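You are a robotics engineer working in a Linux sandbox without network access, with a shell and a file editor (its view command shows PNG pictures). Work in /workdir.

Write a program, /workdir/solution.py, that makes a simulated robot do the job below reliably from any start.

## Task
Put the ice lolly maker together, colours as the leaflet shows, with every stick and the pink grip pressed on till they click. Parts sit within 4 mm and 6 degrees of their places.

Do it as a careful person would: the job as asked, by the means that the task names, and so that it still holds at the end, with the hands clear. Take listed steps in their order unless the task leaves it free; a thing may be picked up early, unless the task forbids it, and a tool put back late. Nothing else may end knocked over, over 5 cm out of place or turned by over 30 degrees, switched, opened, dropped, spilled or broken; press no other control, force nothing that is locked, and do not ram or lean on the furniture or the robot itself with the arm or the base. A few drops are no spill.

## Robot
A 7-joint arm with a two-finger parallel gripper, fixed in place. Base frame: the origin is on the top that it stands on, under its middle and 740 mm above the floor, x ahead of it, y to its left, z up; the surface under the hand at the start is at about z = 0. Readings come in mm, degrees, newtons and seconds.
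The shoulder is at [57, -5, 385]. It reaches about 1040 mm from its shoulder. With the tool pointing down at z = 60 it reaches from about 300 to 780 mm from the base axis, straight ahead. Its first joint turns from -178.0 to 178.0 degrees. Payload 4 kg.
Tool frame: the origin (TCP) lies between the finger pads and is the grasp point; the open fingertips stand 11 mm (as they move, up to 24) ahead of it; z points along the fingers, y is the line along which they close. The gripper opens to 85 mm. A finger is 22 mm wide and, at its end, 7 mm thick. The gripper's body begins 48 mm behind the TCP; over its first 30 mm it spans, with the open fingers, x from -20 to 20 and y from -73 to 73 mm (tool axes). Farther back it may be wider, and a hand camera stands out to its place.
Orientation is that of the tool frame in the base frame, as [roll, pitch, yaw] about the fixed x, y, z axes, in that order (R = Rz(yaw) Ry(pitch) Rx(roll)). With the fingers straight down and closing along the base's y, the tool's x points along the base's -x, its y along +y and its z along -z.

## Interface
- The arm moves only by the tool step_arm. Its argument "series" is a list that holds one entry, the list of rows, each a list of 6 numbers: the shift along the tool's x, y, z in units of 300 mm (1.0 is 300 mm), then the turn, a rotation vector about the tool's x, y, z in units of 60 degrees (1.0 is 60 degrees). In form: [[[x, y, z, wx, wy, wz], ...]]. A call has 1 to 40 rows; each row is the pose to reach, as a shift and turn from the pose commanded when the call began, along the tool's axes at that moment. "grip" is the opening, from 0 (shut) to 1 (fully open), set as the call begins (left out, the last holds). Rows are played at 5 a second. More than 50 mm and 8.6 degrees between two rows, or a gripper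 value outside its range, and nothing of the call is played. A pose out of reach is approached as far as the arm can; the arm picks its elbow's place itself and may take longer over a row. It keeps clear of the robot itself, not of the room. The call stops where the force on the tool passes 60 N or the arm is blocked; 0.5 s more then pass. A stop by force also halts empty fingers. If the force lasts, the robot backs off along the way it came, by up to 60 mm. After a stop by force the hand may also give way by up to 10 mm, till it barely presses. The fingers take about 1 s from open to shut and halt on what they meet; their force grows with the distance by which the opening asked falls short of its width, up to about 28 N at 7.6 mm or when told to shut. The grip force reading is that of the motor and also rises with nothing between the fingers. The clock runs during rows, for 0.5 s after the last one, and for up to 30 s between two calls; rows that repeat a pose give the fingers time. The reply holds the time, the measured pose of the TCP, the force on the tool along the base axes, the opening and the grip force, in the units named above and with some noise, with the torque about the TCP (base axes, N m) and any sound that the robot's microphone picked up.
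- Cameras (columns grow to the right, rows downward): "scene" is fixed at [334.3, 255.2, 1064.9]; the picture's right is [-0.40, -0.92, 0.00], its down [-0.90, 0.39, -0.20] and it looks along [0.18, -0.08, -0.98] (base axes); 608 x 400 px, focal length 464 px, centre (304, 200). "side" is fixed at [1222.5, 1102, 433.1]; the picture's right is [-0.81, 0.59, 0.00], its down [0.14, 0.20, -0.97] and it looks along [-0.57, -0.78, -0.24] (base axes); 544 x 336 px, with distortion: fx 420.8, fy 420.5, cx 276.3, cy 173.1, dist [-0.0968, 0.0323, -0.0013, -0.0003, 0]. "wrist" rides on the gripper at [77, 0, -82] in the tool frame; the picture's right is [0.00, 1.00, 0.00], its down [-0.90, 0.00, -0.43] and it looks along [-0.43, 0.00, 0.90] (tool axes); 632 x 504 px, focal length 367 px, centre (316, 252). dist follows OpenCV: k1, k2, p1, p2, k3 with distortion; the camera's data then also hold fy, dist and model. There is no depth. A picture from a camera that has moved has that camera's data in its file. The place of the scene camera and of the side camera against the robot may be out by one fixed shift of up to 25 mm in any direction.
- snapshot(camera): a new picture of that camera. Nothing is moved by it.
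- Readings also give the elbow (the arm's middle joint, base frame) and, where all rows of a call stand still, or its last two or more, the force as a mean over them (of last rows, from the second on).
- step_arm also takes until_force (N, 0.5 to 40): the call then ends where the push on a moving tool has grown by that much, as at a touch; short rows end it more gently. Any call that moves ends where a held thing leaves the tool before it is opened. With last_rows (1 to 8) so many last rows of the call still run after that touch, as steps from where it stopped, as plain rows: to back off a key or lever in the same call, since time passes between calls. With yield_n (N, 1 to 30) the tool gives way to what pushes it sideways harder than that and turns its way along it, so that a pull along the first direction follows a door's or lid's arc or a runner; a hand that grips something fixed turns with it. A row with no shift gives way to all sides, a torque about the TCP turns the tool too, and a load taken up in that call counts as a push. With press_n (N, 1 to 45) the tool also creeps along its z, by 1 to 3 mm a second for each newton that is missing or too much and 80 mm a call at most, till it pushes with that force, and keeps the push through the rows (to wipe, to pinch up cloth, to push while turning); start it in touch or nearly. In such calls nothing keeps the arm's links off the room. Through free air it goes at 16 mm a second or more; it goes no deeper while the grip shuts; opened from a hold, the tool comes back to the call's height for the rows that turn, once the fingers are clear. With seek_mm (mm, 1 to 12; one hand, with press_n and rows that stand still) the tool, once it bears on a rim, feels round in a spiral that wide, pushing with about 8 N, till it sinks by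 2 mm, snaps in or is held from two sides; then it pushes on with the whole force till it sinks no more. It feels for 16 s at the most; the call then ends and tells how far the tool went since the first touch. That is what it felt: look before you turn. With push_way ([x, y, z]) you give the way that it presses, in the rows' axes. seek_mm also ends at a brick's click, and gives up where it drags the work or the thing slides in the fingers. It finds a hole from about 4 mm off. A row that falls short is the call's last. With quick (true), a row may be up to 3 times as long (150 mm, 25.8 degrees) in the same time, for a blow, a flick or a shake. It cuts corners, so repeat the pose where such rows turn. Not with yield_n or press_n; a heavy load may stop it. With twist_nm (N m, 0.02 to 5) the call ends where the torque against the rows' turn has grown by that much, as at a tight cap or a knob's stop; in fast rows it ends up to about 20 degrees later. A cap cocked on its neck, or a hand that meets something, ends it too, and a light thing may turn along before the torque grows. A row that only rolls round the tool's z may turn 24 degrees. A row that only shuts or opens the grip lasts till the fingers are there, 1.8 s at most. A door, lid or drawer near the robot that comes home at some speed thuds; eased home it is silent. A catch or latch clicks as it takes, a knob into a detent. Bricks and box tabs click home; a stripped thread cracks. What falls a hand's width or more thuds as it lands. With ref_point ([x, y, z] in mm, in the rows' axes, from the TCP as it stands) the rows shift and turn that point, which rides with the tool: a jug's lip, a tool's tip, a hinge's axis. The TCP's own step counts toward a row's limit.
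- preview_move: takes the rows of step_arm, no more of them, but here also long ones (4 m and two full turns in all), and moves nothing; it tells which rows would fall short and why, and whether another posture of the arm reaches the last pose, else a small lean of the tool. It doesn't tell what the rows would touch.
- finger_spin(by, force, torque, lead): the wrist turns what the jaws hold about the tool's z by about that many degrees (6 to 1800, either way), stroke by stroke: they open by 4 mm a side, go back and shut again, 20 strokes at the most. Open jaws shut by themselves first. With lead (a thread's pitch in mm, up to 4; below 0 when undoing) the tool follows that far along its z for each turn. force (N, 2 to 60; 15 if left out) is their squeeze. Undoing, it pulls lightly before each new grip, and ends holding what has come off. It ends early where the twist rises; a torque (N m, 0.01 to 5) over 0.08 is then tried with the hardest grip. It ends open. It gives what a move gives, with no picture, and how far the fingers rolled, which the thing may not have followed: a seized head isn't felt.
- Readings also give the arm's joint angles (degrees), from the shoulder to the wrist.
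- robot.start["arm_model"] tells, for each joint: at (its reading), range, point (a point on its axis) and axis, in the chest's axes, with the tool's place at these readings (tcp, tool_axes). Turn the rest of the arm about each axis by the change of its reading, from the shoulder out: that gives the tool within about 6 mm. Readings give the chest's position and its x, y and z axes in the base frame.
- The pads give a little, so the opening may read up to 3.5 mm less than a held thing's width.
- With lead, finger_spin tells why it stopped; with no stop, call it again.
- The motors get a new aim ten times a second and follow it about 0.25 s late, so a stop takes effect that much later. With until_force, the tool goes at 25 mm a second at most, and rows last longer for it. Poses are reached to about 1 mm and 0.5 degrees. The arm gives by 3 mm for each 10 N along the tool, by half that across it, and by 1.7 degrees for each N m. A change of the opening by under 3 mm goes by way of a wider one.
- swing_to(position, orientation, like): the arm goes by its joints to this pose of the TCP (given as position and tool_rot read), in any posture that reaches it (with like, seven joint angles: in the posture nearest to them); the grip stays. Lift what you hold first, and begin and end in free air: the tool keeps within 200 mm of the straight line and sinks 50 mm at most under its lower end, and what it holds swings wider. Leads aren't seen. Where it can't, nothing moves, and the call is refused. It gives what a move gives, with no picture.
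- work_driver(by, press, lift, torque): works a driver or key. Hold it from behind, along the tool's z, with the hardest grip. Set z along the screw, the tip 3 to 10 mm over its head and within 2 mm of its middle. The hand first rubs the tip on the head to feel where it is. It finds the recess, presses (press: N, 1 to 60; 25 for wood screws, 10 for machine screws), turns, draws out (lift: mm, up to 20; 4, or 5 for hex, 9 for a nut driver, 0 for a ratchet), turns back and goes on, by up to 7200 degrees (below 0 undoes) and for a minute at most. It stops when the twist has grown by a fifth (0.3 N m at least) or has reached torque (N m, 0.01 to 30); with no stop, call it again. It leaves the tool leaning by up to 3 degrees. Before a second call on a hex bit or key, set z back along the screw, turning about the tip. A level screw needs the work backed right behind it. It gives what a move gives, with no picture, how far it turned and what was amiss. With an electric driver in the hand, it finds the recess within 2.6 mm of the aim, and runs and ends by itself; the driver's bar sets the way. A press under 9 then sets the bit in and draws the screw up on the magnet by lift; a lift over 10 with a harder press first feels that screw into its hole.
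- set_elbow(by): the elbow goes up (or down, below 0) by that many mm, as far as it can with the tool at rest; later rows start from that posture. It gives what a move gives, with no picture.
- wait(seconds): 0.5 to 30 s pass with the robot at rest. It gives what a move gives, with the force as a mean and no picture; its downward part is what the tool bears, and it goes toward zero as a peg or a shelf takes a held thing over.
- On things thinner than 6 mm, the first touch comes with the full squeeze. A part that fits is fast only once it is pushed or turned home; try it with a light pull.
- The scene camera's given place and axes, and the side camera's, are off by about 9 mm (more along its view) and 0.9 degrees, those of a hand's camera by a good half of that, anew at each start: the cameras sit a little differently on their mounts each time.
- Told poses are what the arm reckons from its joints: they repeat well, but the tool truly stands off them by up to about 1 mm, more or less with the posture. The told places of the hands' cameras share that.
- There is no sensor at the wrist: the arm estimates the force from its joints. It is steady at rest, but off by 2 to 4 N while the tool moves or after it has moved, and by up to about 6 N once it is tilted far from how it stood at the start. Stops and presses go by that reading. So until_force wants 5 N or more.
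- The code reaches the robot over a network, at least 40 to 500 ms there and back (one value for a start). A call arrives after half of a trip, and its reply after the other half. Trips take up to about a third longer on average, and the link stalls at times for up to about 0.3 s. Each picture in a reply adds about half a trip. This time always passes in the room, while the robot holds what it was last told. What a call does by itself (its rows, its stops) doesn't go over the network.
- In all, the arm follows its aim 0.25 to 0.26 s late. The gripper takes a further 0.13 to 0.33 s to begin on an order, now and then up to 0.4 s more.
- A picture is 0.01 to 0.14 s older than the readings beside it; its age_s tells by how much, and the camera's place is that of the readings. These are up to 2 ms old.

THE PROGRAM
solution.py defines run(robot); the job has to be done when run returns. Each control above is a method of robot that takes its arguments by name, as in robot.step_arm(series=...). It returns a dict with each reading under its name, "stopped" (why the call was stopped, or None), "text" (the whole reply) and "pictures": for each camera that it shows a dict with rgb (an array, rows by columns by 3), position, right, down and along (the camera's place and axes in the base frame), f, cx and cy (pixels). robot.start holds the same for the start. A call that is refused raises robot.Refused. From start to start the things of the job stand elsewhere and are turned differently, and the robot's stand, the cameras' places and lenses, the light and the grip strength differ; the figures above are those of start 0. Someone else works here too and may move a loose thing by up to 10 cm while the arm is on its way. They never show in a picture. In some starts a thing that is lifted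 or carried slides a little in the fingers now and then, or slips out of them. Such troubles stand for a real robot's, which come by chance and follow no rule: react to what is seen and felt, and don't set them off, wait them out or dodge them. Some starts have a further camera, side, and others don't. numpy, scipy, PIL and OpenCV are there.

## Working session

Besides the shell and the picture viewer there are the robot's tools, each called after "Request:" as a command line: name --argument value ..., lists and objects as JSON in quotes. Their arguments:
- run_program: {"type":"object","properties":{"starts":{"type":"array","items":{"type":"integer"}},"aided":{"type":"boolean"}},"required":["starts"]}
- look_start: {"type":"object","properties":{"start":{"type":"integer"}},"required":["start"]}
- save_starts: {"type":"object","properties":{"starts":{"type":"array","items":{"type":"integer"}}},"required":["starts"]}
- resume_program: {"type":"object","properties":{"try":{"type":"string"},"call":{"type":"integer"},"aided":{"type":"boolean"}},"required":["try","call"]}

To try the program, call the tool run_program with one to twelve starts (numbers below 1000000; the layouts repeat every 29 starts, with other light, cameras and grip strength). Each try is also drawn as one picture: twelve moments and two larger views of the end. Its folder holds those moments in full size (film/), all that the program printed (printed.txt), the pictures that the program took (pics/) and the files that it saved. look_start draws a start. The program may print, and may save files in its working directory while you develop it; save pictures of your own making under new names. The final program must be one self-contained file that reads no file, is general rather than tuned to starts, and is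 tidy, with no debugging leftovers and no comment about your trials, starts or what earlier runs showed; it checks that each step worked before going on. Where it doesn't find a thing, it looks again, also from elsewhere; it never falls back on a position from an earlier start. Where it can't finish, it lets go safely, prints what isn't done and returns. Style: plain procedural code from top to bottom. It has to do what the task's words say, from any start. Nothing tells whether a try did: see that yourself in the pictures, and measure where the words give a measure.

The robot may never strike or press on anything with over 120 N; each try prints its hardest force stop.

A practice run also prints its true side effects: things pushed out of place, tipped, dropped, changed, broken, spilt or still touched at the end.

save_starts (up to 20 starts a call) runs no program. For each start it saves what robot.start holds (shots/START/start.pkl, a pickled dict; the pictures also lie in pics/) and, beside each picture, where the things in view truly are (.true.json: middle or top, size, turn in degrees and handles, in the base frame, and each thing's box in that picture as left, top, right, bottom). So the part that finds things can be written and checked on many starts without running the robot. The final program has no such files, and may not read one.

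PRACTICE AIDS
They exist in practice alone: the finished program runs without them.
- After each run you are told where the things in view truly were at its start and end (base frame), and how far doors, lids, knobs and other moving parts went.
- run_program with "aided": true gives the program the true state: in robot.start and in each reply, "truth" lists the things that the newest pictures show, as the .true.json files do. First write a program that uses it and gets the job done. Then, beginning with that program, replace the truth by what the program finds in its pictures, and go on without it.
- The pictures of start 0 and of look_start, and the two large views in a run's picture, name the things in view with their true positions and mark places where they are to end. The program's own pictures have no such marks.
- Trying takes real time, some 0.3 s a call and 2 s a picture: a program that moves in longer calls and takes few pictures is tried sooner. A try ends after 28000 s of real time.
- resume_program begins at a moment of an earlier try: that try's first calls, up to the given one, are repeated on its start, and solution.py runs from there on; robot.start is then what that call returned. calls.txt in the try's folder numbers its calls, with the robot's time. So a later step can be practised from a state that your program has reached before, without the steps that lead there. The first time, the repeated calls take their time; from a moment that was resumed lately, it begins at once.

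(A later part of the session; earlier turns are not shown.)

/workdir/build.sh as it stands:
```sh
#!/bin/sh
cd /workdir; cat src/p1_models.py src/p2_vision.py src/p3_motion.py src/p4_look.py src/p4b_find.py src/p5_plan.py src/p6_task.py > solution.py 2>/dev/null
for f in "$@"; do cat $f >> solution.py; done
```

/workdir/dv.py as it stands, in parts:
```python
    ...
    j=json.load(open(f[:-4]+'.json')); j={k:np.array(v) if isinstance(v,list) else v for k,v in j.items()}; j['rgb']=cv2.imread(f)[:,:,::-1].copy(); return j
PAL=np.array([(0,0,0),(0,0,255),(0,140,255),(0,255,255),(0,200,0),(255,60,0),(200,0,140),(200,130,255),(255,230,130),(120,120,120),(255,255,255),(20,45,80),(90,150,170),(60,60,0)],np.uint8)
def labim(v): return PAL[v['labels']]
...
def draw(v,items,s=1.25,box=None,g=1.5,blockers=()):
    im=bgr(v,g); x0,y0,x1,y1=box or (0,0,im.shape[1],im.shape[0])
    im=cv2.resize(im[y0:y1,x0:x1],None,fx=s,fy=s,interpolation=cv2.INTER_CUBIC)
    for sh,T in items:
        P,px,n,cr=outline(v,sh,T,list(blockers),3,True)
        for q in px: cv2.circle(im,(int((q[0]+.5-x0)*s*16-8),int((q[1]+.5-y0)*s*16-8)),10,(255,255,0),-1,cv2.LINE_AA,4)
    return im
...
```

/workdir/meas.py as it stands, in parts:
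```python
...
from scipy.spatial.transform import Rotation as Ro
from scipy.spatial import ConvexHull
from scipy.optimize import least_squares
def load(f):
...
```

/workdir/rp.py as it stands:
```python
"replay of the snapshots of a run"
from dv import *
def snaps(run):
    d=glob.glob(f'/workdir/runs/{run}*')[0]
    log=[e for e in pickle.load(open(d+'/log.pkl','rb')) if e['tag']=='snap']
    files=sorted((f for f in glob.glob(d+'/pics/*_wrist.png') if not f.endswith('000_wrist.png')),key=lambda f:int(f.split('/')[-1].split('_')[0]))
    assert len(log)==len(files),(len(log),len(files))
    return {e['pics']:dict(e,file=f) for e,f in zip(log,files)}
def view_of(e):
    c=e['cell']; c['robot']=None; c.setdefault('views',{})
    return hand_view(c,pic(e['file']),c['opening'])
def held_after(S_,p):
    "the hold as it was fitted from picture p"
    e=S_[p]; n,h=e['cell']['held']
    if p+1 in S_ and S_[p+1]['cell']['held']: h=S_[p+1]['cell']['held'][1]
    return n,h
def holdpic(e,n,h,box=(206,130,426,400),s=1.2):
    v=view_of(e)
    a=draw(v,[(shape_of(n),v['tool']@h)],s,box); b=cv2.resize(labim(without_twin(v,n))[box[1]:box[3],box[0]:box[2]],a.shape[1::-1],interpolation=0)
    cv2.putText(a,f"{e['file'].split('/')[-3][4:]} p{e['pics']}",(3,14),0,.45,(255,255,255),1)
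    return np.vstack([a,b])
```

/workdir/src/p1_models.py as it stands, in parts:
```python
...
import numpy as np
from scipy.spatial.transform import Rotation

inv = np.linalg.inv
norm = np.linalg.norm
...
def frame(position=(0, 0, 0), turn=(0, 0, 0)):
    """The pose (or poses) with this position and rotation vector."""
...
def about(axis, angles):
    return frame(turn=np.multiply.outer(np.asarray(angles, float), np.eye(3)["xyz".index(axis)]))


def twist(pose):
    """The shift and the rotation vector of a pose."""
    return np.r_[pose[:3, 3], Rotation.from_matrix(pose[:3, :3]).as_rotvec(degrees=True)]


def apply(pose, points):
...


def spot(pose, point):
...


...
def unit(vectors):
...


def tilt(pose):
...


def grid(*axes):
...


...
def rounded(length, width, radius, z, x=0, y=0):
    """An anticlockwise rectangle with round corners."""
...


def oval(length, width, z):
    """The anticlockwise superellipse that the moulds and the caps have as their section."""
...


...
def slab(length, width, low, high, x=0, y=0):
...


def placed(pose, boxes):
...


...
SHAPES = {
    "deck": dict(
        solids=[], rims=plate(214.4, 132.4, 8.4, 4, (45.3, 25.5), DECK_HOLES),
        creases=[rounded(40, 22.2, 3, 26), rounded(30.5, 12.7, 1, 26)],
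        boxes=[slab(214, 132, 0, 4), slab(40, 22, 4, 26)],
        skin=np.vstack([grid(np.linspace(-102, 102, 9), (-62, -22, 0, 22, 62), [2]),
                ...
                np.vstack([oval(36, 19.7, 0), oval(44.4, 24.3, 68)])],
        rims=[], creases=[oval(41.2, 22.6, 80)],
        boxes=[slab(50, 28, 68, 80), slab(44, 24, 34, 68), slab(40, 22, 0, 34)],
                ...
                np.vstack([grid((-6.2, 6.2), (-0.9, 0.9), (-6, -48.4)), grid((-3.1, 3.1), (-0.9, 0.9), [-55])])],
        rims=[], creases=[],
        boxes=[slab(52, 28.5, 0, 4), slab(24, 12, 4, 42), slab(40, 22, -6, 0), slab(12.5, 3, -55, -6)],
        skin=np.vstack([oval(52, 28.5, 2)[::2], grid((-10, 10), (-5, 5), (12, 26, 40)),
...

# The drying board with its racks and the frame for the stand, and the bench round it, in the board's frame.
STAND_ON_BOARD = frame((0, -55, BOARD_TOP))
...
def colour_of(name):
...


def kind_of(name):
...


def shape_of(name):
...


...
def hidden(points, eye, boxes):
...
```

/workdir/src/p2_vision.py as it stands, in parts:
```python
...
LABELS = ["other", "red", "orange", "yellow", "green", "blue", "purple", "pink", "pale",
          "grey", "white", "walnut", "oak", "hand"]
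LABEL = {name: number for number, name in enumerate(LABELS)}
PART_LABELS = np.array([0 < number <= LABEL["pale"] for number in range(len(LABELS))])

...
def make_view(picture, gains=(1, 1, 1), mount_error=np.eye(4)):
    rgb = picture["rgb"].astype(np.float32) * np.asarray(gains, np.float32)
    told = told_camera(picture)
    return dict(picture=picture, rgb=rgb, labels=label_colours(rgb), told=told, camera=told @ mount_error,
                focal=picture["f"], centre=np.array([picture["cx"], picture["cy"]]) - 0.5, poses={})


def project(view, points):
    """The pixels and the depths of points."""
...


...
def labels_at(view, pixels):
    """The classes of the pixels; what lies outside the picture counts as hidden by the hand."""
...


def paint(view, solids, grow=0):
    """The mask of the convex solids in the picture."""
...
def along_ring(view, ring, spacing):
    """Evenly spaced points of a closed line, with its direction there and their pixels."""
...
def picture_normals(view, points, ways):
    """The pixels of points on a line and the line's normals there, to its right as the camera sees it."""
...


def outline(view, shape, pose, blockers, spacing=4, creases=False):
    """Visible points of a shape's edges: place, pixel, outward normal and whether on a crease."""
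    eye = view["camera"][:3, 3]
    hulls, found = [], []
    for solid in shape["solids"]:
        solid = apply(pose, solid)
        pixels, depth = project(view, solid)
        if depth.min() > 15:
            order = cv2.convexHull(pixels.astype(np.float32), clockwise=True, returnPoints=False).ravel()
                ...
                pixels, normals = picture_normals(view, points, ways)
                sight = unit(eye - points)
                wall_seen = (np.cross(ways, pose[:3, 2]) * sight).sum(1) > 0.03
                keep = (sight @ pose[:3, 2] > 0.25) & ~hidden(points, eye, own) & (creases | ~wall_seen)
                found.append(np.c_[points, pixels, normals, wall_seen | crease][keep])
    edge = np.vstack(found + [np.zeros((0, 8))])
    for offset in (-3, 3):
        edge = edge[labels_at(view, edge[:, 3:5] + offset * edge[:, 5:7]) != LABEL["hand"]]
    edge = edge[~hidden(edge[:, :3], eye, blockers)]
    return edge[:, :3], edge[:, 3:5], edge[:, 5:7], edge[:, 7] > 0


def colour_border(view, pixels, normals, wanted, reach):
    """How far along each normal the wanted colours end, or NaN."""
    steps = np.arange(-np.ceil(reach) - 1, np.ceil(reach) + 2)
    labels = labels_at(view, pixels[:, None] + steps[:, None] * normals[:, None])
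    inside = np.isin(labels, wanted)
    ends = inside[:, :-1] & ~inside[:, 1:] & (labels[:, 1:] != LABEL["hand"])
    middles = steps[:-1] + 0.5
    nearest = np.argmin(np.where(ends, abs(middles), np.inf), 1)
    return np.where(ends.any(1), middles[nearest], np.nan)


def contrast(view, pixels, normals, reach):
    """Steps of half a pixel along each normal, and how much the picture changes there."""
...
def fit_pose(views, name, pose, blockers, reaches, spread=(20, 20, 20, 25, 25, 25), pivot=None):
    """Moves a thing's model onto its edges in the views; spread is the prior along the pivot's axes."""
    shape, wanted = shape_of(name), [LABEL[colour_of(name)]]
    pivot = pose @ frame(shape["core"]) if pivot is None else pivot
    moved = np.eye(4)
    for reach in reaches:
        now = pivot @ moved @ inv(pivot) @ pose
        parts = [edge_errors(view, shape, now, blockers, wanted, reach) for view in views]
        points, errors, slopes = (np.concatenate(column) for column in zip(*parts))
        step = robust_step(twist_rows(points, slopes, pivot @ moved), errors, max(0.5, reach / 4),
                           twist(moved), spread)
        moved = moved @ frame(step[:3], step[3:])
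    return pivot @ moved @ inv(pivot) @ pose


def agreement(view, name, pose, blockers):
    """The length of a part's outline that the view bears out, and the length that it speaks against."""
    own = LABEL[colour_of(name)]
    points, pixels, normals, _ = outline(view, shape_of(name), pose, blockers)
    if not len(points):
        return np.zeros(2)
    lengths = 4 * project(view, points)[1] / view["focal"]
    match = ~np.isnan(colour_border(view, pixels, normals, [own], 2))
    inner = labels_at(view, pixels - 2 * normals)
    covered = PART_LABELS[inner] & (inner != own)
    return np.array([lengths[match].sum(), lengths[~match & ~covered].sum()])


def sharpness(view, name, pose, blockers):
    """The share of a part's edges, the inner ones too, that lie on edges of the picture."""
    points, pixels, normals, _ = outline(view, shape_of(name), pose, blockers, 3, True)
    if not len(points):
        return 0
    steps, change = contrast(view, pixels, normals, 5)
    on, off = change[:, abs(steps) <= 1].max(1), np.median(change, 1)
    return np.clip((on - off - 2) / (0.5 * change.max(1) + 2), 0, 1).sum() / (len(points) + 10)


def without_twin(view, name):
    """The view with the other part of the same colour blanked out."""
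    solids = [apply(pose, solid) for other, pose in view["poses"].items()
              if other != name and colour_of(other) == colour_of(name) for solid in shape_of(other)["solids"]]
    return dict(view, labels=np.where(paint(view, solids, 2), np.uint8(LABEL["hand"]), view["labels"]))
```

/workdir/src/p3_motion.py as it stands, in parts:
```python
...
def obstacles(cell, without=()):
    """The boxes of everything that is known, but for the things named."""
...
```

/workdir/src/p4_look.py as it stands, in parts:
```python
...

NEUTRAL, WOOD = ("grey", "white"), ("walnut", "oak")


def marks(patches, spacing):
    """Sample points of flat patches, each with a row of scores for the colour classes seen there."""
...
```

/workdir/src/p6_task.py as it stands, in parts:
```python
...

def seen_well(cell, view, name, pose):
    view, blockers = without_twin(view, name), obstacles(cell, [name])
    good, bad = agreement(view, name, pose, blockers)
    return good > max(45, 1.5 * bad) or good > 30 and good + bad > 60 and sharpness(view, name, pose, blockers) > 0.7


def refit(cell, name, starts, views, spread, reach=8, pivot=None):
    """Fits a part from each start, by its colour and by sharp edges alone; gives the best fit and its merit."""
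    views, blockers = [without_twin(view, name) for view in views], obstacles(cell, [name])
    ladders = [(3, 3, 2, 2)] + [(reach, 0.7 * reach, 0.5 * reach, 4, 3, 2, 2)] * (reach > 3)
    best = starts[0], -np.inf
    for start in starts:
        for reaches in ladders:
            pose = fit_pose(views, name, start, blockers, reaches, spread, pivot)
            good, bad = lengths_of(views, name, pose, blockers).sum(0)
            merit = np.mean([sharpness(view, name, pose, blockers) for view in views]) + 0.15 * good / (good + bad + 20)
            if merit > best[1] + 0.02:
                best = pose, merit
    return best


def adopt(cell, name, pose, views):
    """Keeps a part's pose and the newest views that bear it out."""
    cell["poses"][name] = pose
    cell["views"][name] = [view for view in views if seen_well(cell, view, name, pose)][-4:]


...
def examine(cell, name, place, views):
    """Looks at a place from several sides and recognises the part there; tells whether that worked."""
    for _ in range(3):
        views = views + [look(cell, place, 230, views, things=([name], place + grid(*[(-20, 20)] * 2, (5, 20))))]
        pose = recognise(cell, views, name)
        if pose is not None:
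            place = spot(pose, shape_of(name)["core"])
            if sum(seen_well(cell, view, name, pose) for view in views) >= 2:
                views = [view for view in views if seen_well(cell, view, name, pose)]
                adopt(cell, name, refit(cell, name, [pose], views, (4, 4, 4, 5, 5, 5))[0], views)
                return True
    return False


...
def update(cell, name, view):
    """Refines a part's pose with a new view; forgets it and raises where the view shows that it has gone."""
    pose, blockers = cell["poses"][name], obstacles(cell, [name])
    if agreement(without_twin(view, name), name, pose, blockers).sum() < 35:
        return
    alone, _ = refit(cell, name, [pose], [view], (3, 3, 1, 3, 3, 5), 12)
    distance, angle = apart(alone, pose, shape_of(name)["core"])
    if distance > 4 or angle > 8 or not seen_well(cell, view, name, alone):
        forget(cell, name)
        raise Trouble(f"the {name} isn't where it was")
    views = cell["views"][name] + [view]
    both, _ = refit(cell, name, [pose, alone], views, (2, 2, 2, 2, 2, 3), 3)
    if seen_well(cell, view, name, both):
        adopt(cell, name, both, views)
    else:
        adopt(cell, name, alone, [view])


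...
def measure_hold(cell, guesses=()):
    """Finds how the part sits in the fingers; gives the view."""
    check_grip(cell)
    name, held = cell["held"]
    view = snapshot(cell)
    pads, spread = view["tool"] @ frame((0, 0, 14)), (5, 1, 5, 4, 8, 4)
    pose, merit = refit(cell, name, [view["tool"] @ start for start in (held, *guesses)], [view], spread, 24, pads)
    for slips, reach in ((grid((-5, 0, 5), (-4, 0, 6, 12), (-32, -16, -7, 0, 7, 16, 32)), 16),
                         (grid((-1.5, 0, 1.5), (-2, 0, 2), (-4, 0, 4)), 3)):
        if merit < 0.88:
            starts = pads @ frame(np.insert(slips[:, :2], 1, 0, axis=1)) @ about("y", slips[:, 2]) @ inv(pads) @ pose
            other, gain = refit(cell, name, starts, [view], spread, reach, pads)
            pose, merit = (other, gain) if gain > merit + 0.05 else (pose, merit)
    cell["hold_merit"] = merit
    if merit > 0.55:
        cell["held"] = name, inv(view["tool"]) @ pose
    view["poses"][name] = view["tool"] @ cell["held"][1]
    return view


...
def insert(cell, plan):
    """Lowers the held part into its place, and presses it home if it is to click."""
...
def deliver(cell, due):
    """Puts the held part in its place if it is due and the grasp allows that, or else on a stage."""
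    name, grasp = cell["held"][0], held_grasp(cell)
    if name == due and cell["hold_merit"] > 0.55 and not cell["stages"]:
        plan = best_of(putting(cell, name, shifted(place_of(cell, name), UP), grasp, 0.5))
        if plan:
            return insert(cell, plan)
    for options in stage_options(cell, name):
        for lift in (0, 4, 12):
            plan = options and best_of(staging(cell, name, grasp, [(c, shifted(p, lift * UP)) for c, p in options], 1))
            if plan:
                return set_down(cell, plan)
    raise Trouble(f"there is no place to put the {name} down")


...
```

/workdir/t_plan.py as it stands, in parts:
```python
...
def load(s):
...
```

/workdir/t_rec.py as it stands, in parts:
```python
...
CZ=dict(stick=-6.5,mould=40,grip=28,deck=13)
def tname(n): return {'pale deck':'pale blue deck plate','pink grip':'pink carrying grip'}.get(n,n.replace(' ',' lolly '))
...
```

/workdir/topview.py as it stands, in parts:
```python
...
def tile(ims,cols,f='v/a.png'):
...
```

View /workdir/v/a.png

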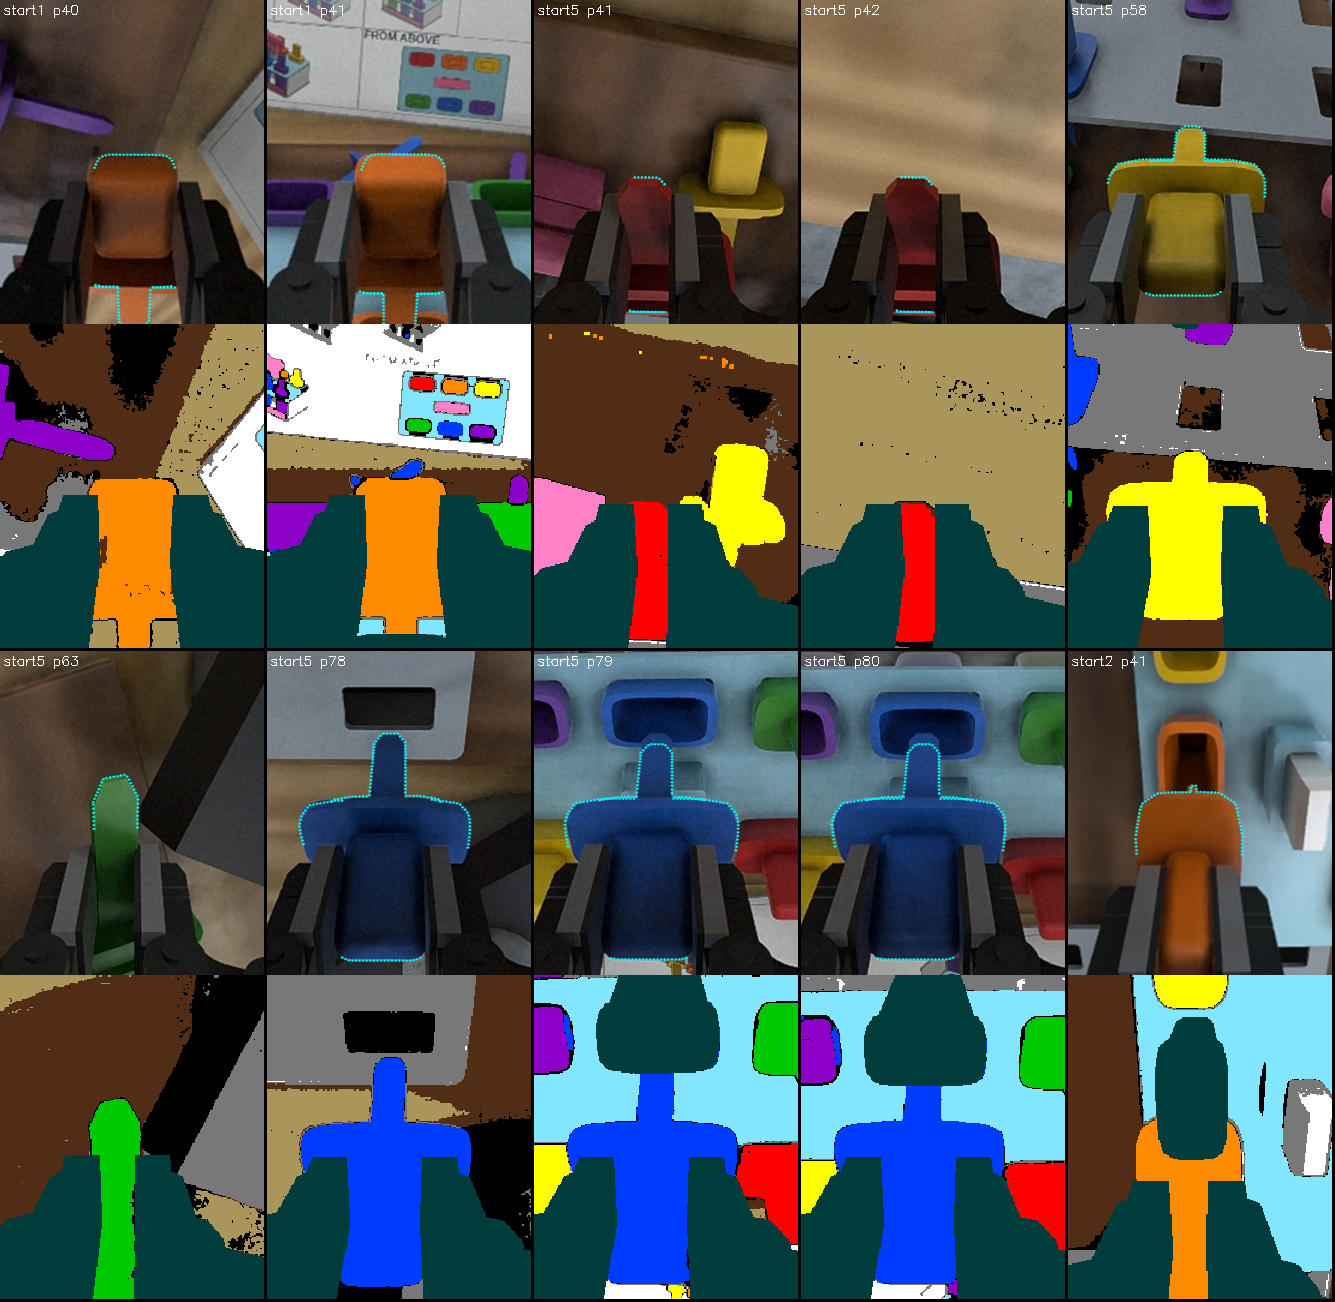

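```bash
cd /workdir && python - <<'EOF'
s=open('src/p2_vision.py').read()
s=s.replace('''"grey", "white", "walnut", "oak", "hand"]''','''"grey", "white", "walnut", "oak", "hand", "twin"]''')
s=s.replace('''    edge = edge[~hidden(edge[:, :3], eye, blockers)]
    return edge[:, :3], edge[:, 3:5], edge[:, 5:7], edge[:, 7] > 0''','''    edge[labels_at(view, edge[:, 3:5] + 3 * edge[:, 5:7]) == LABEL["twin"], 7] = 1
    edge = edge[~hidden(edge[:, :3], eye, blockers + view["blockers"]) & (creases | (edge[:, 7] == 0))]
    return edge[:, :3], edge[:, 3:5], edge[:, 5:7], edge[:, 7] > 0''')
s=s.replace('''centre=np.array([picture["cx"], picture["cy"]]) - 0.5, poses={})''','''centre=np.array([picture["cx"], picture["cy"]]) - 0.5, poses={}, blockers=[])''')
s=s.replace('''    shape, wanted = shape_of(name), [LABEL[colour_of(name)]]''','''    shape, wanted = shape_of(name), [LABEL[colour_of(name)], LABEL["twin"]]''')
s=s.replace('''    match = ~np.isnan(colour_border(view, pixels, normals, [own], 2))
    inner = labels_at(view, pixels - 2 * normals)
    covered = PART_LABELS[inner] & (inner != own)
    return np.array([lengths[match].sum(), lengths[~match & ~covered].sum()])''','''    match = ~np.isnan(colour_border(view, pixels, normals, [own, LABEL["twin"]], 2))
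    inner = labels_at(view, pixels - 2 * normals)
    covered = PART_LABELS[inner] & (inner != own)
    return np.array([lengths[match & (inner != LABEL["twin"])].sum(), lengths[~match & ~covered].sum()])''')
a=s.index('def without_twin(')
s=s[:a]+'''def without_twin(view, name):
    """The view with the other part of the same colour marked as such."""
    for other, pose in view["poses"].items():
        if other != name and colour_of(other) == colour_of(name):
            twin = paint(view, [apply(pose, solid) for solid in shape_of(other)["solids"]], 2)
            twin &= view["labels"] == LABEL[colour_of(name)]
            return dict(view, labels=np.where(twin, np.uint8(LABEL["twin"]), view["labels"]),
                        blockers=placed(pose, shape_of(other)["boxes"]))
    return view
'''
open('src/p2_vision.py','w').write(s)
s=open('dv.py').read()
s=s.replace("(60,60,0)],np.uint8)","(60,60,0),(128,0,128)],np.uint8)")
open('dv.py','w').write(s)
EOF
./build.sh; cat > t_hold.py <<'EOF'
from rp import *
from t_rec import CZ,tname
import time
def cases(runs):
    for run in runs:
        d=glob.glob(f'runs/{run}*')[0]
        log=pickle.load(open(d+'/log.pkl','rb')); S_=snaps(run)
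        for p,e in S_.items():
            if e['cell']['held']: yield run,p,e,S_
def one(e,prev=None):
    c=dict(e['cell']); n,h=c['held']; c['views']={}
    if prev is not None: c['held']=n,prev; h=prev
    v=view_of(e); S.snapshot=lambda cell:v
    t=time.time(); measure_hold(c)
    T=e['truth'].get(tname(n)); P=v['tool']@c['held'][1]
    err=spot(P,(0,0,CZ[kind_of(n)]))-T['centre'] if T else np.zeros(3); dt=tilt(P)-T.get('tilt',0) if T else 0
    ch=twist(frame((0,0,-14))@c['held'][1]@inv(h)@frame((0,0,14)))
    return c,err,dt,ch,time.time()-t
if __name__=='__main__':
    errs=[]; last=None
    for run,p,e,S_ in cases(sys.argv[1:]):
        prev=last[2] if last and last[:2]==(run,p-1) else None
        c,err,dt,ch,t=one(e,prev); last=run,p,c['held'][1]
        errs.append((norm(err),abs(dt),t))
        if norm(err)>2.8 or abs(dt)>2.5 or c['hold_merit']<0.8 or norm(ch[:3])>3 or norm(ch[3:])>4: print(run,p,c['held'][0],f"op {c['opening']:.0f} merit {c['hold_merit']:.2f} err",err.round(1),f'dt {dt:.1f} ch',ch.round().astype(int))
    print(len(errs),np.mean(errs,0),np.percentile(errs,95,axis=0))
EOF
export OMP_NUM_THREADS=1 OPENBLAS_NUM_THREADS=1; python t_hold.py 012_start0 012_start1 012_start2 012_start5 012_start8 012_start23
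```

```text
012_start0 37 red stick op 24 merit 0.99 err [-0.5  0.   0.1] dt 0.1 ch [-3  0  2  0  1  0]
012_start0 49 green stick op 12 merit 0.78 err [ -7.7   8.7 -20.8] dt 12.8 ch [-8  0 18  0 13  1]
012_start0 50 green stick op 12 merit 0.79 err [21.8  8.2 -5.7] dt -0.6 ch [0 0 0 0 0 0]
012_start0 56 green stick op 12 merit 0.80 err [-0.2  0.6  1. ] dt -0.2 ch [-2  0  3  0  3  0]
012_start0 64 blue stick op 12 merit 0.86 err [0.5 1.6 0.8] dt 3.3 ch [ 0  0  1 -1  4  0]
012_start0 65 blue stick op 12 merit 0.93 err [-2.4 -2.1  4.2] dt 15.5 ch [  4   0  -4  -1 -19  -2]
012_start1 40 orange stick op 24 merit 0.80 err [-6.9  4.5 -3.3] dt 2.8 ch [-5  0  9  0 -2  0]
012_start1 41 orange stick op 24 merit 0.97 err [-0.3 -0.2 -0.2] dt -0.2 ch [ 4  0 -9  0  3  0]
012_start2 199 orange stick op 12 merit 0.71 err [0.5 0.1 1.3] dt 11.3 ch [  9   0  -1   1 -15   0]
012_start2 200 orange stick op 12 merit 0.71 err [ 0.2 -0.3  1.9] dt 14.8 ch [ 0  0  0  0  0 -1]
012_start5 41 red stick op 12 merit 0.83 err [ 2.3  2.5 -1.9] dt -0.5 ch [-4  0  5  0 -1  0]
012_start5 42 red stick op 12 merit 0.79 err [-1.6  1.1 -0.2] dt -0.8 ch [ 1  0 -2  0  0  0]
012_start5 58 yellow stick op 24 merit 1.03 err [-0.5 -1.6 -0.1] dt 0.4 ch [  0   0   5   0 -31   0]
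012_start5 59 yellow stick op 24 merit 1.00 err [-0.4 -0.7  1.7] dt -0.1 ch [ 0  0  1  0 -7  0]
012_start5 63 green stick op 12 merit 0.80 err [ 5.3 -1.8  6.8] dt -26.0 ch [ -2   0   0   3 -29   2]
012_start5 64 green stick op 12 merit 0.88 err [ 3.1  3.6 11.4] dt -16.7 ch [ 3  0 -7  0 10 -1]
012_start5 65 green stick op 12 merit 0.87 err [ 8.9  1.3 23.9] dt -37.3 ch [  3   0  -7   0 -22  -1]
012_start5 74 green stick op 24 merit 1.06 err [-0.2 -1.7  1.1] dt -0.5 ch [ 1  0  2  0 -5  0]
012_start8 8 pale deck op 22 merit 1.10 err [0.1 0.2 1.9] dt 0.1 ch [-2  1  1 -2 15  0]
012_start23 8 pale deck op 42 merit 0.94 err [-0.1 -0.1  0.3] dt -0.2 ch [ 0  1  4 -9 11  0]
112 [2.11 1.7  0.38] [ 6.83 11.98  2.33]
```

```bash
cd /workdir && cat > /tmp/a.py <<'EOF'
import sys; sys.path.insert(0,'/workdir')
from rp import *
from topview import tile
ims=[]
for run,ps in (('012_start0',(49,64,65)),('012_start1',(40,)),('012_start2',(199,)),('012_start5',(63,))):
    S_=snaps(run)
    for p in ps:
        e=S_[p]; n,h=e['cell']['held']; v=without_twin(view_of(e),n)
        a=draw(v,[(shape_of(n),v['tool']@h)],1.7,(196,160,436,504),2.2); ims.append(a)
        print(run,p,sharpness(v,n,v['tool']@h,[]),twist(inv(h)))
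tile(ims,3)
EOF
python /tmp/a.py
```

```text
012_start0 49 0.009028095 [ -0.   -16.19 -49.35 -46.72  46.72  80.93]
012_start0 64 0.5060693 [ -2.95  -0.    37.28   0.   164.     0.  ]
012_start0 65 0.7707704 [ -3.53   0.2   37.7    0.62 160.49  -1.24]
012_start1 40 0.40717068 [ -0.   -20.27  27.59 -82.32 -82.32 -59.81]
012_start2 199 0.37090972 [  0.    0.   33.7 180.    0.    0. ]
012_start5 63 0.5426272 [ -0.   -18.59 -23.95 -64.84  64.84  72.01]
```

View /workdir/v/a.png

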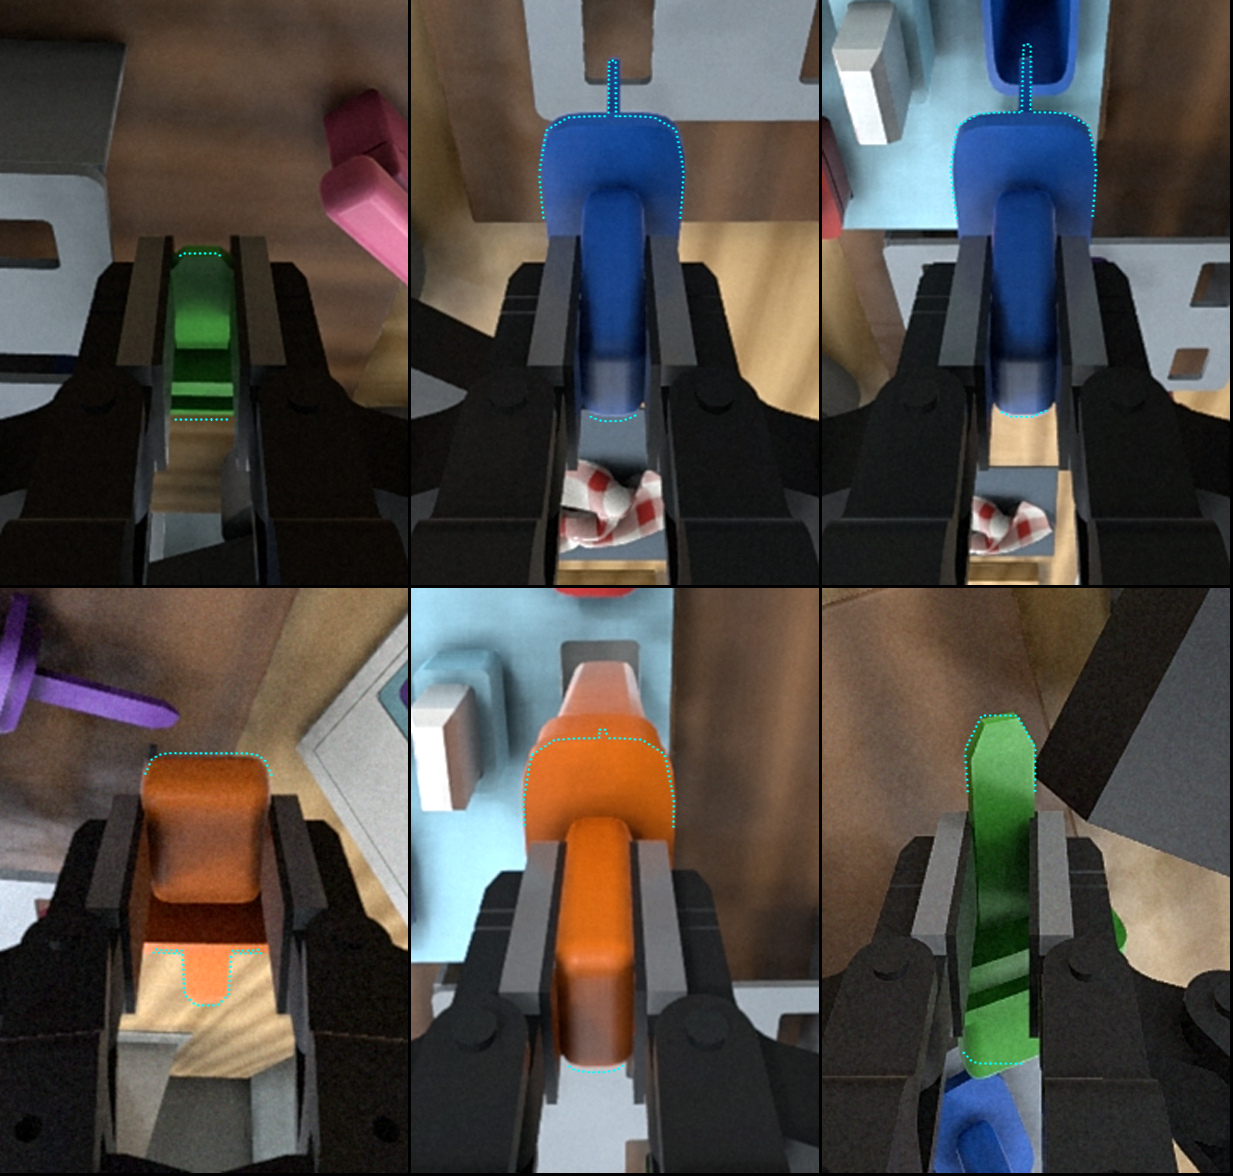

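```bash
cd /workdir && python - <<'EOF'
s=open('src/p1_models.py').read()
s=s.replace("from scipy.spatial.transform","from scipy.spatial import ConvexHull\nfrom scipy.spatial.transform")
s=s.replace("rims=[], creases=[oval(41.2, 22.6, 80)],","rims=[], creases=[oval(41.2, 22.6, 80), oval(50.1, 27.7, 80), oval(50.1, 27.7, 68)],")
s=s.replace('''        rims=[], creases=[],
        boxes=[slab(52, 28.5, 0, 4)''','''        rims=[], creases=[oval(52, 28.5, 0), oval(52, 28.5, 4), oval(38, 20.8, -6), oval(40.5, 21.8, 0)],
        boxes=[slab(52, 28.5, 0, 4)''')
s=s.replace('''        rims=[], creases=[],
        boxes=[slab(72, 18, 40, 56)''','''        rims=[], creases=[rounded(40, 22, 2.4, 0), rounded(40, 22, 2.4, 41.4)],
        boxes=[slab(72, 18, 40, 56)''')
s=s.replace('''# The drying board with its racks''','''for each in SHAPES.values():
    each["planes"] = [np.unique(ConvexHull(solid).equations.round(4), axis=0) for solid in each["solids"]]

# The drying board with its racks''')
open('src/p1_models.py','w').write(s)
s=open('src/p2_vision.py').read()
a=s.index('def outline('); b=s.index('def colour_border(')
s=s[:a]+'''def behind_itself(points, eye, shape, pose):
    """Which points of a shape its own solids hide from the eye."""
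    start = spot(inv(pose), eye)
    rays, behind = apply(inv(pose), points) - start, np.zeros(len(points), bool)
    for planes in shape["planes"]:
        rates = rays @ planes[:, :3].T + 1e-9
        shares = -(planes[:, :3] @ start + planes[:, 3] + 0.15) / rates
        enter, leave = np.where(rates < 0, shares, 0).max(1), np.where(rates > 0, shares, 1).min(1)
        behind |= enter < np.minimum(leave, 1)
    return behind


def outline(view, shape, pose, blockers, spacing=4, creases=False):
    """Visible points of a shape's edges: place, pixel, outward normal and whether within its own colour."""
    eye = view["camera"][:3, 3]
    hulls, found = [], [np.zeros((0, 8))]
    for solid in shape["solids"]:
        solid = apply(pose, solid)
        pixels, depth = project(view, solid)
        if depth.min() > 15:
            order = cv2.convexHull(pixels.astype(np.float32), clockwise=True, returnPoints=False).ravel()
            hulls.append((solid[order], pixels[order]))
    rings = [ring for ring, _ in hulls] + [apply(pose, ring) for ring in shape["creases"] if creases and hulls]
    for number, ring in enumerate(rings):
        points, ways = along_ring(view, ring, spacing)
        pixels, normals = picture_normals(view, points, ways)
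        inner, on_hull = np.full(len(points), number >= len(hulls)), np.zeros(len(points), bool)
        for _, hull in hulls[:number] + hulls[number + 1:]:
            outward = unit(np.roll(hull, -1, 0) - hull)[:, ::-1] * [-1, 1]
            inner |= ((pixels + 2 * normals) @ outward.T <= (hull * outward).sum(1)).all(1)
            on_hull |= abs((pixels @ outward.T - (hull * outward).sum(1)).max(1)) < 1.5
        keep = ~inner
        if creases:
            keep[inner] = ~behind_itself(points[inner], eye, shape, pose) & ~on_hull[inner]
        found.append(np.c_[points, pixels, normals, inner][keep])
    if shape["rims"] and (eye - pose[:3, 3]) @ pose[:3, 2] > 0:
        own = placed(pose, shape.get("boxes", []))
        for crease, rings in ((False, shape["rims"]), (True, shape["creases"] if creases else [])):
            for ring in rings:
                points, ways = along_ring(view, apply(pose, ring), spacing)
                pixels, normals = picture_normals(view, points, ways)
                sight = unit(eye - points)
                wall_seen = (np.cross(ways, pose[:3, 2]) * sight).sum(1) > 0.03
                keep = (sight @ pose[:3, 2] > 0.25) & ~hidden(points, eye, own)
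                found.append(np.c_[points, pixels, normals, wall_seen | crease][keep])
    edge = np.vstack(found)
    for offset in (-3, 3):
        edge = edge[labels_at(view, edge[:, 3:5] + offset * edge[:, 5:7]) != LABEL["hand"]]
    edge[labels_at(view, edge[:, 3:5] + 3 * edge[:, 5:7]) == LABEL["twin"], 7] = 1
    edge = edge[creases | (edge[:, 7] == 0)]
    edge = edge[~hidden(edge[:, :3], eye, blockers + view["blockers"])]
    return edge[:, :3], edge[:, 3:5], edge[:, 5:7], edge[:, 7] > 0


'''+s[b:]
a=s.index('def sharpness('); b=s.index('def without_twin(')
s=s[:a]+'''def sharpness(view, name, pose, blockers):
    """How many points of a part's edges lie on edges of the picture, and how many there are; inner ones count half."""
    points, pixels, normals, inner = outline(view, shape_of(name), pose, blockers, 3, True)
    if not len(points):
        return np.zeros(2)
    steps, change = contrast(view, pixels, normals, 5)
    on, off = change[:, abs(steps) <= 1].max(1), np.percentile(change, 40, axis=1)
    support = np.clip((on - off - 1.5) / (0.4 * change.max(1) + 2), 0, 1)
    within = labels_at(view, pixels - np.where(inner, 0, 4)[:, None] * normals)
    support[np.isin(within, [LABEL[colour] for colour in WOOD + ("pale",) if colour != colour_of(name)])] *= 0.5
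    return np.array([support, np.ones(len(points))]) @ np.where(inner, 0.5, 1)


'''+s[b:]
s=s.replace('''PART_LABELS = np''','''NEUTRAL, WOOD = ("grey", "white"), ("walnut", "oak")
PART_LABELS = np''')
open('src/p2_vision.py','w').write(s)
s=open('src/p4_look.py').read()
s=s.replace('''NEUTRAL, WOOD = ("grey", "white"), ("walnut", "oak")


''','')
open('src/p4_look.py','w').write(s)

s=open('src/p6_task.py').read()
a=s.index('def seen_well('); b=s.index('def adopt(')
s=s[:a]+'''def seen_well(cell, view, name, pose):
    view, blockers = without_twin(view, name), obstacles(cell, [name])
    good, bad = agreement(view, name, pose, blockers)
    sharp, count = sharpness(view, name, pose, blockers)
    return good > max(45, 1.5 * bad) or good > 20 and count > 40 and sharp > 0.65 * count


def refit(cell, name, expected, views, spread, reach=8, starts=(), pivot=None):
    """Fits a part from where it is expected and from other starts; gives the best fit and its merit, at most 1."""
    views, blockers = [without_twin(view, name) for view in views], obstacles(cell, [name])
    skin = shape_of(name)["skin"]
    usual = sum(sharpness(view, name, expected, blockers)[1] for view in views)
    best = -np.inf, expected, 0
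    for start in (expected, *starts):
        for reaches in [(3, 3, 2, 2)] + [(reach, 0.7 * reach, 0.5 * reach, 4, 3, 2, 2)] * (reach > 3):
            pose = fit_pose(views, name, start, blockers, reaches, spread, pivot)
            sharp, count = sum(sharpness(view, name, pose, blockers) for view in views)
            moved = np.square(apply(pose, skin) - apply(expected, skin)).sum(1).mean()
            score = (sharp - 0.35 * count) / (0.325 * (usual + count) + 5) - 0.045 * np.log1p(moved / 3)
            best = max(best, (score, pose, sharp / (count + 5)), key=lambda fit: fit[0])
    return best[1:]


'''+s[b:]
s=s.replace('refit(cell, name, [pose], views, (4, 4, 4, 5, 5, 5))','refit(cell, name, pose, views, (4, 4, 4, 5, 5, 5))')
s=s.replace('refit(cell, name, [pose], [view], (3, 3, 1, 3, 3, 5), 12)','refit(cell, name, pose, [view], (3, 3, 1, 3, 3, 5), 12)')
s=s.replace('refit(cell, name, [pose, alone], views, (2, 2, 2, 2, 2, 3), 3)','refit(cell, name, pose, views, (2, 2, 2, 2, 2, 3), 3, [alone])')
a=s.index('    pads, spread = view["tool"]'); b=s.index('    cell["hold_merit"] = merit')
s=s[:a]+'''    pads, expected = view["tool"] @ frame((0, 0, 14)), view["tool"] @ held
    pose, merit = refit(cell, name, expected, [view], (1.5, 1, 1.5, 3, 3, 3), 12, [view["tool"] @ g for g in guesses], pads)
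    for slips, reach in ((grid((-5, 0, 5), (-4, 0, 6, 12), (-32, -16, -7, 0, 7, 16, 32)), 16),
                         (grid((-1.5, 0, 1.5), (-2, 0, 2), (-4, 0, 4)), 3)):
        if merit < 0.7:
            starts = pads @ frame(np.insert(slips[:, :2], 1, 0, axis=1)) @ about("y", slips[:, 2]) @ inv(pads) @ pose
            pose, merit = refit(cell, name, expected, [view], (2.5, 1, 2.5, 3, 4, 3), reach, starts, pads)
'''+s[b:]
s=s.replace('if merit > 0.55:','if merit > 0.45:').replace('cell["hold_merit"] > 0.55','cell["hold_merit"] > 0.45')
open('src/p6_task.py','w').write(s)
s=open('t_hold.py').read()
s=s.replace("c['hold_merit']<0.8","c['hold_merit']<0.62").replace("errs.append((norm(err),abs(dt),t))","errs.append((norm(err),abs(dt),t,c['hold_merit']))")
open('t_hold.py','w').write(s)
EOF
./build.sh; export OMP_NUM_THREADS=1 OPENBLAS_NUM_THREADS=1; python t_hold.py 012_start0 012_start1 012_start2 012_start5 012_start8 012_start23; sed -i 's/print(run,p,sharp.*//' /tmp/a.py; python /tmp/a.py
```

```text
012_start0 37 red stick op 24 merit 0.93 err [-0.6 -0.2  0.1] dt 0.0 ch [-3  0  1  0  1  0]
012_start0 49 green stick op 12 merit 0.76 err [-2.5  3.4 -0.9] dt -1.3 ch [-1  0  3  0 -1  1]
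012_start0 50 green stick op 12 merit 0.75 err [ 2.2  4.2 -0.7] dt -1.1 ch [-1  0  1  0  0  0]
012_start0 56 green stick op 12 merit 0.83 err [ 0.6 -0.2  1.1] dt 0.1 ch [0 0 1 0 5 0]
012_start2 199 orange stick op 12 merit 0.62 err [ 1.1 -0.   0. ] dt 2.0 ch [ 1  0 -1 -1  1  0]
012_start5 41 red stick op 12 merit 0.73 err [0.2 1.8 0. ] dt -0.9 ch [-3  1  2 -2 -1  0]
012_start5 58 yellow stick op 24 merit 0.96 err [-0.8 -1.9 -0.1] dt -0.1 ch [  1   0   5   1 -31   0]
012_start5 59 yellow stick op 24 merit 0.87 err [-0.4 -0.6  1.8] dt -0.1 ch [ 0  0  1  0 -7  0]
012_start5 63 green stick op 12 merit 0.64 err [ 0.7 -0.4 -0.5] dt -2.1 ch [-1  0  1  4 -3  0]
012_start5 74 green stick op 24 merit 0.92 err [-0.2 -1.7  1.2] dt -0.6 ch [ 1  0  2  0 -5  0]
012_start5 78 blue stick op 24 merit 0.90 err [-0.1 -2.1  2.1] dt 0.2 ch [ 1  0 -1  0  0  0]
012_start5 80 blue stick op 24 merit 0.91 err [ 0.7 -0.9  2.3] dt -2.7 ch [ 0  0  0  0 -1  0]
012_start8 8 pale deck op 22 merit 0.98 err [0.1 0.2 1.9] dt 0.1 ch [-2  1  1 -2 15  0]
012_start23 8 pale deck op 42 merit 0.90 err [-0.1 -0.1  0.3] dt -0.2 ch [ 0  1  4 -9 11  0]
112 [1.24 0.54 0.34 0.87] [2.5  1.48 1.84 0.98]
```

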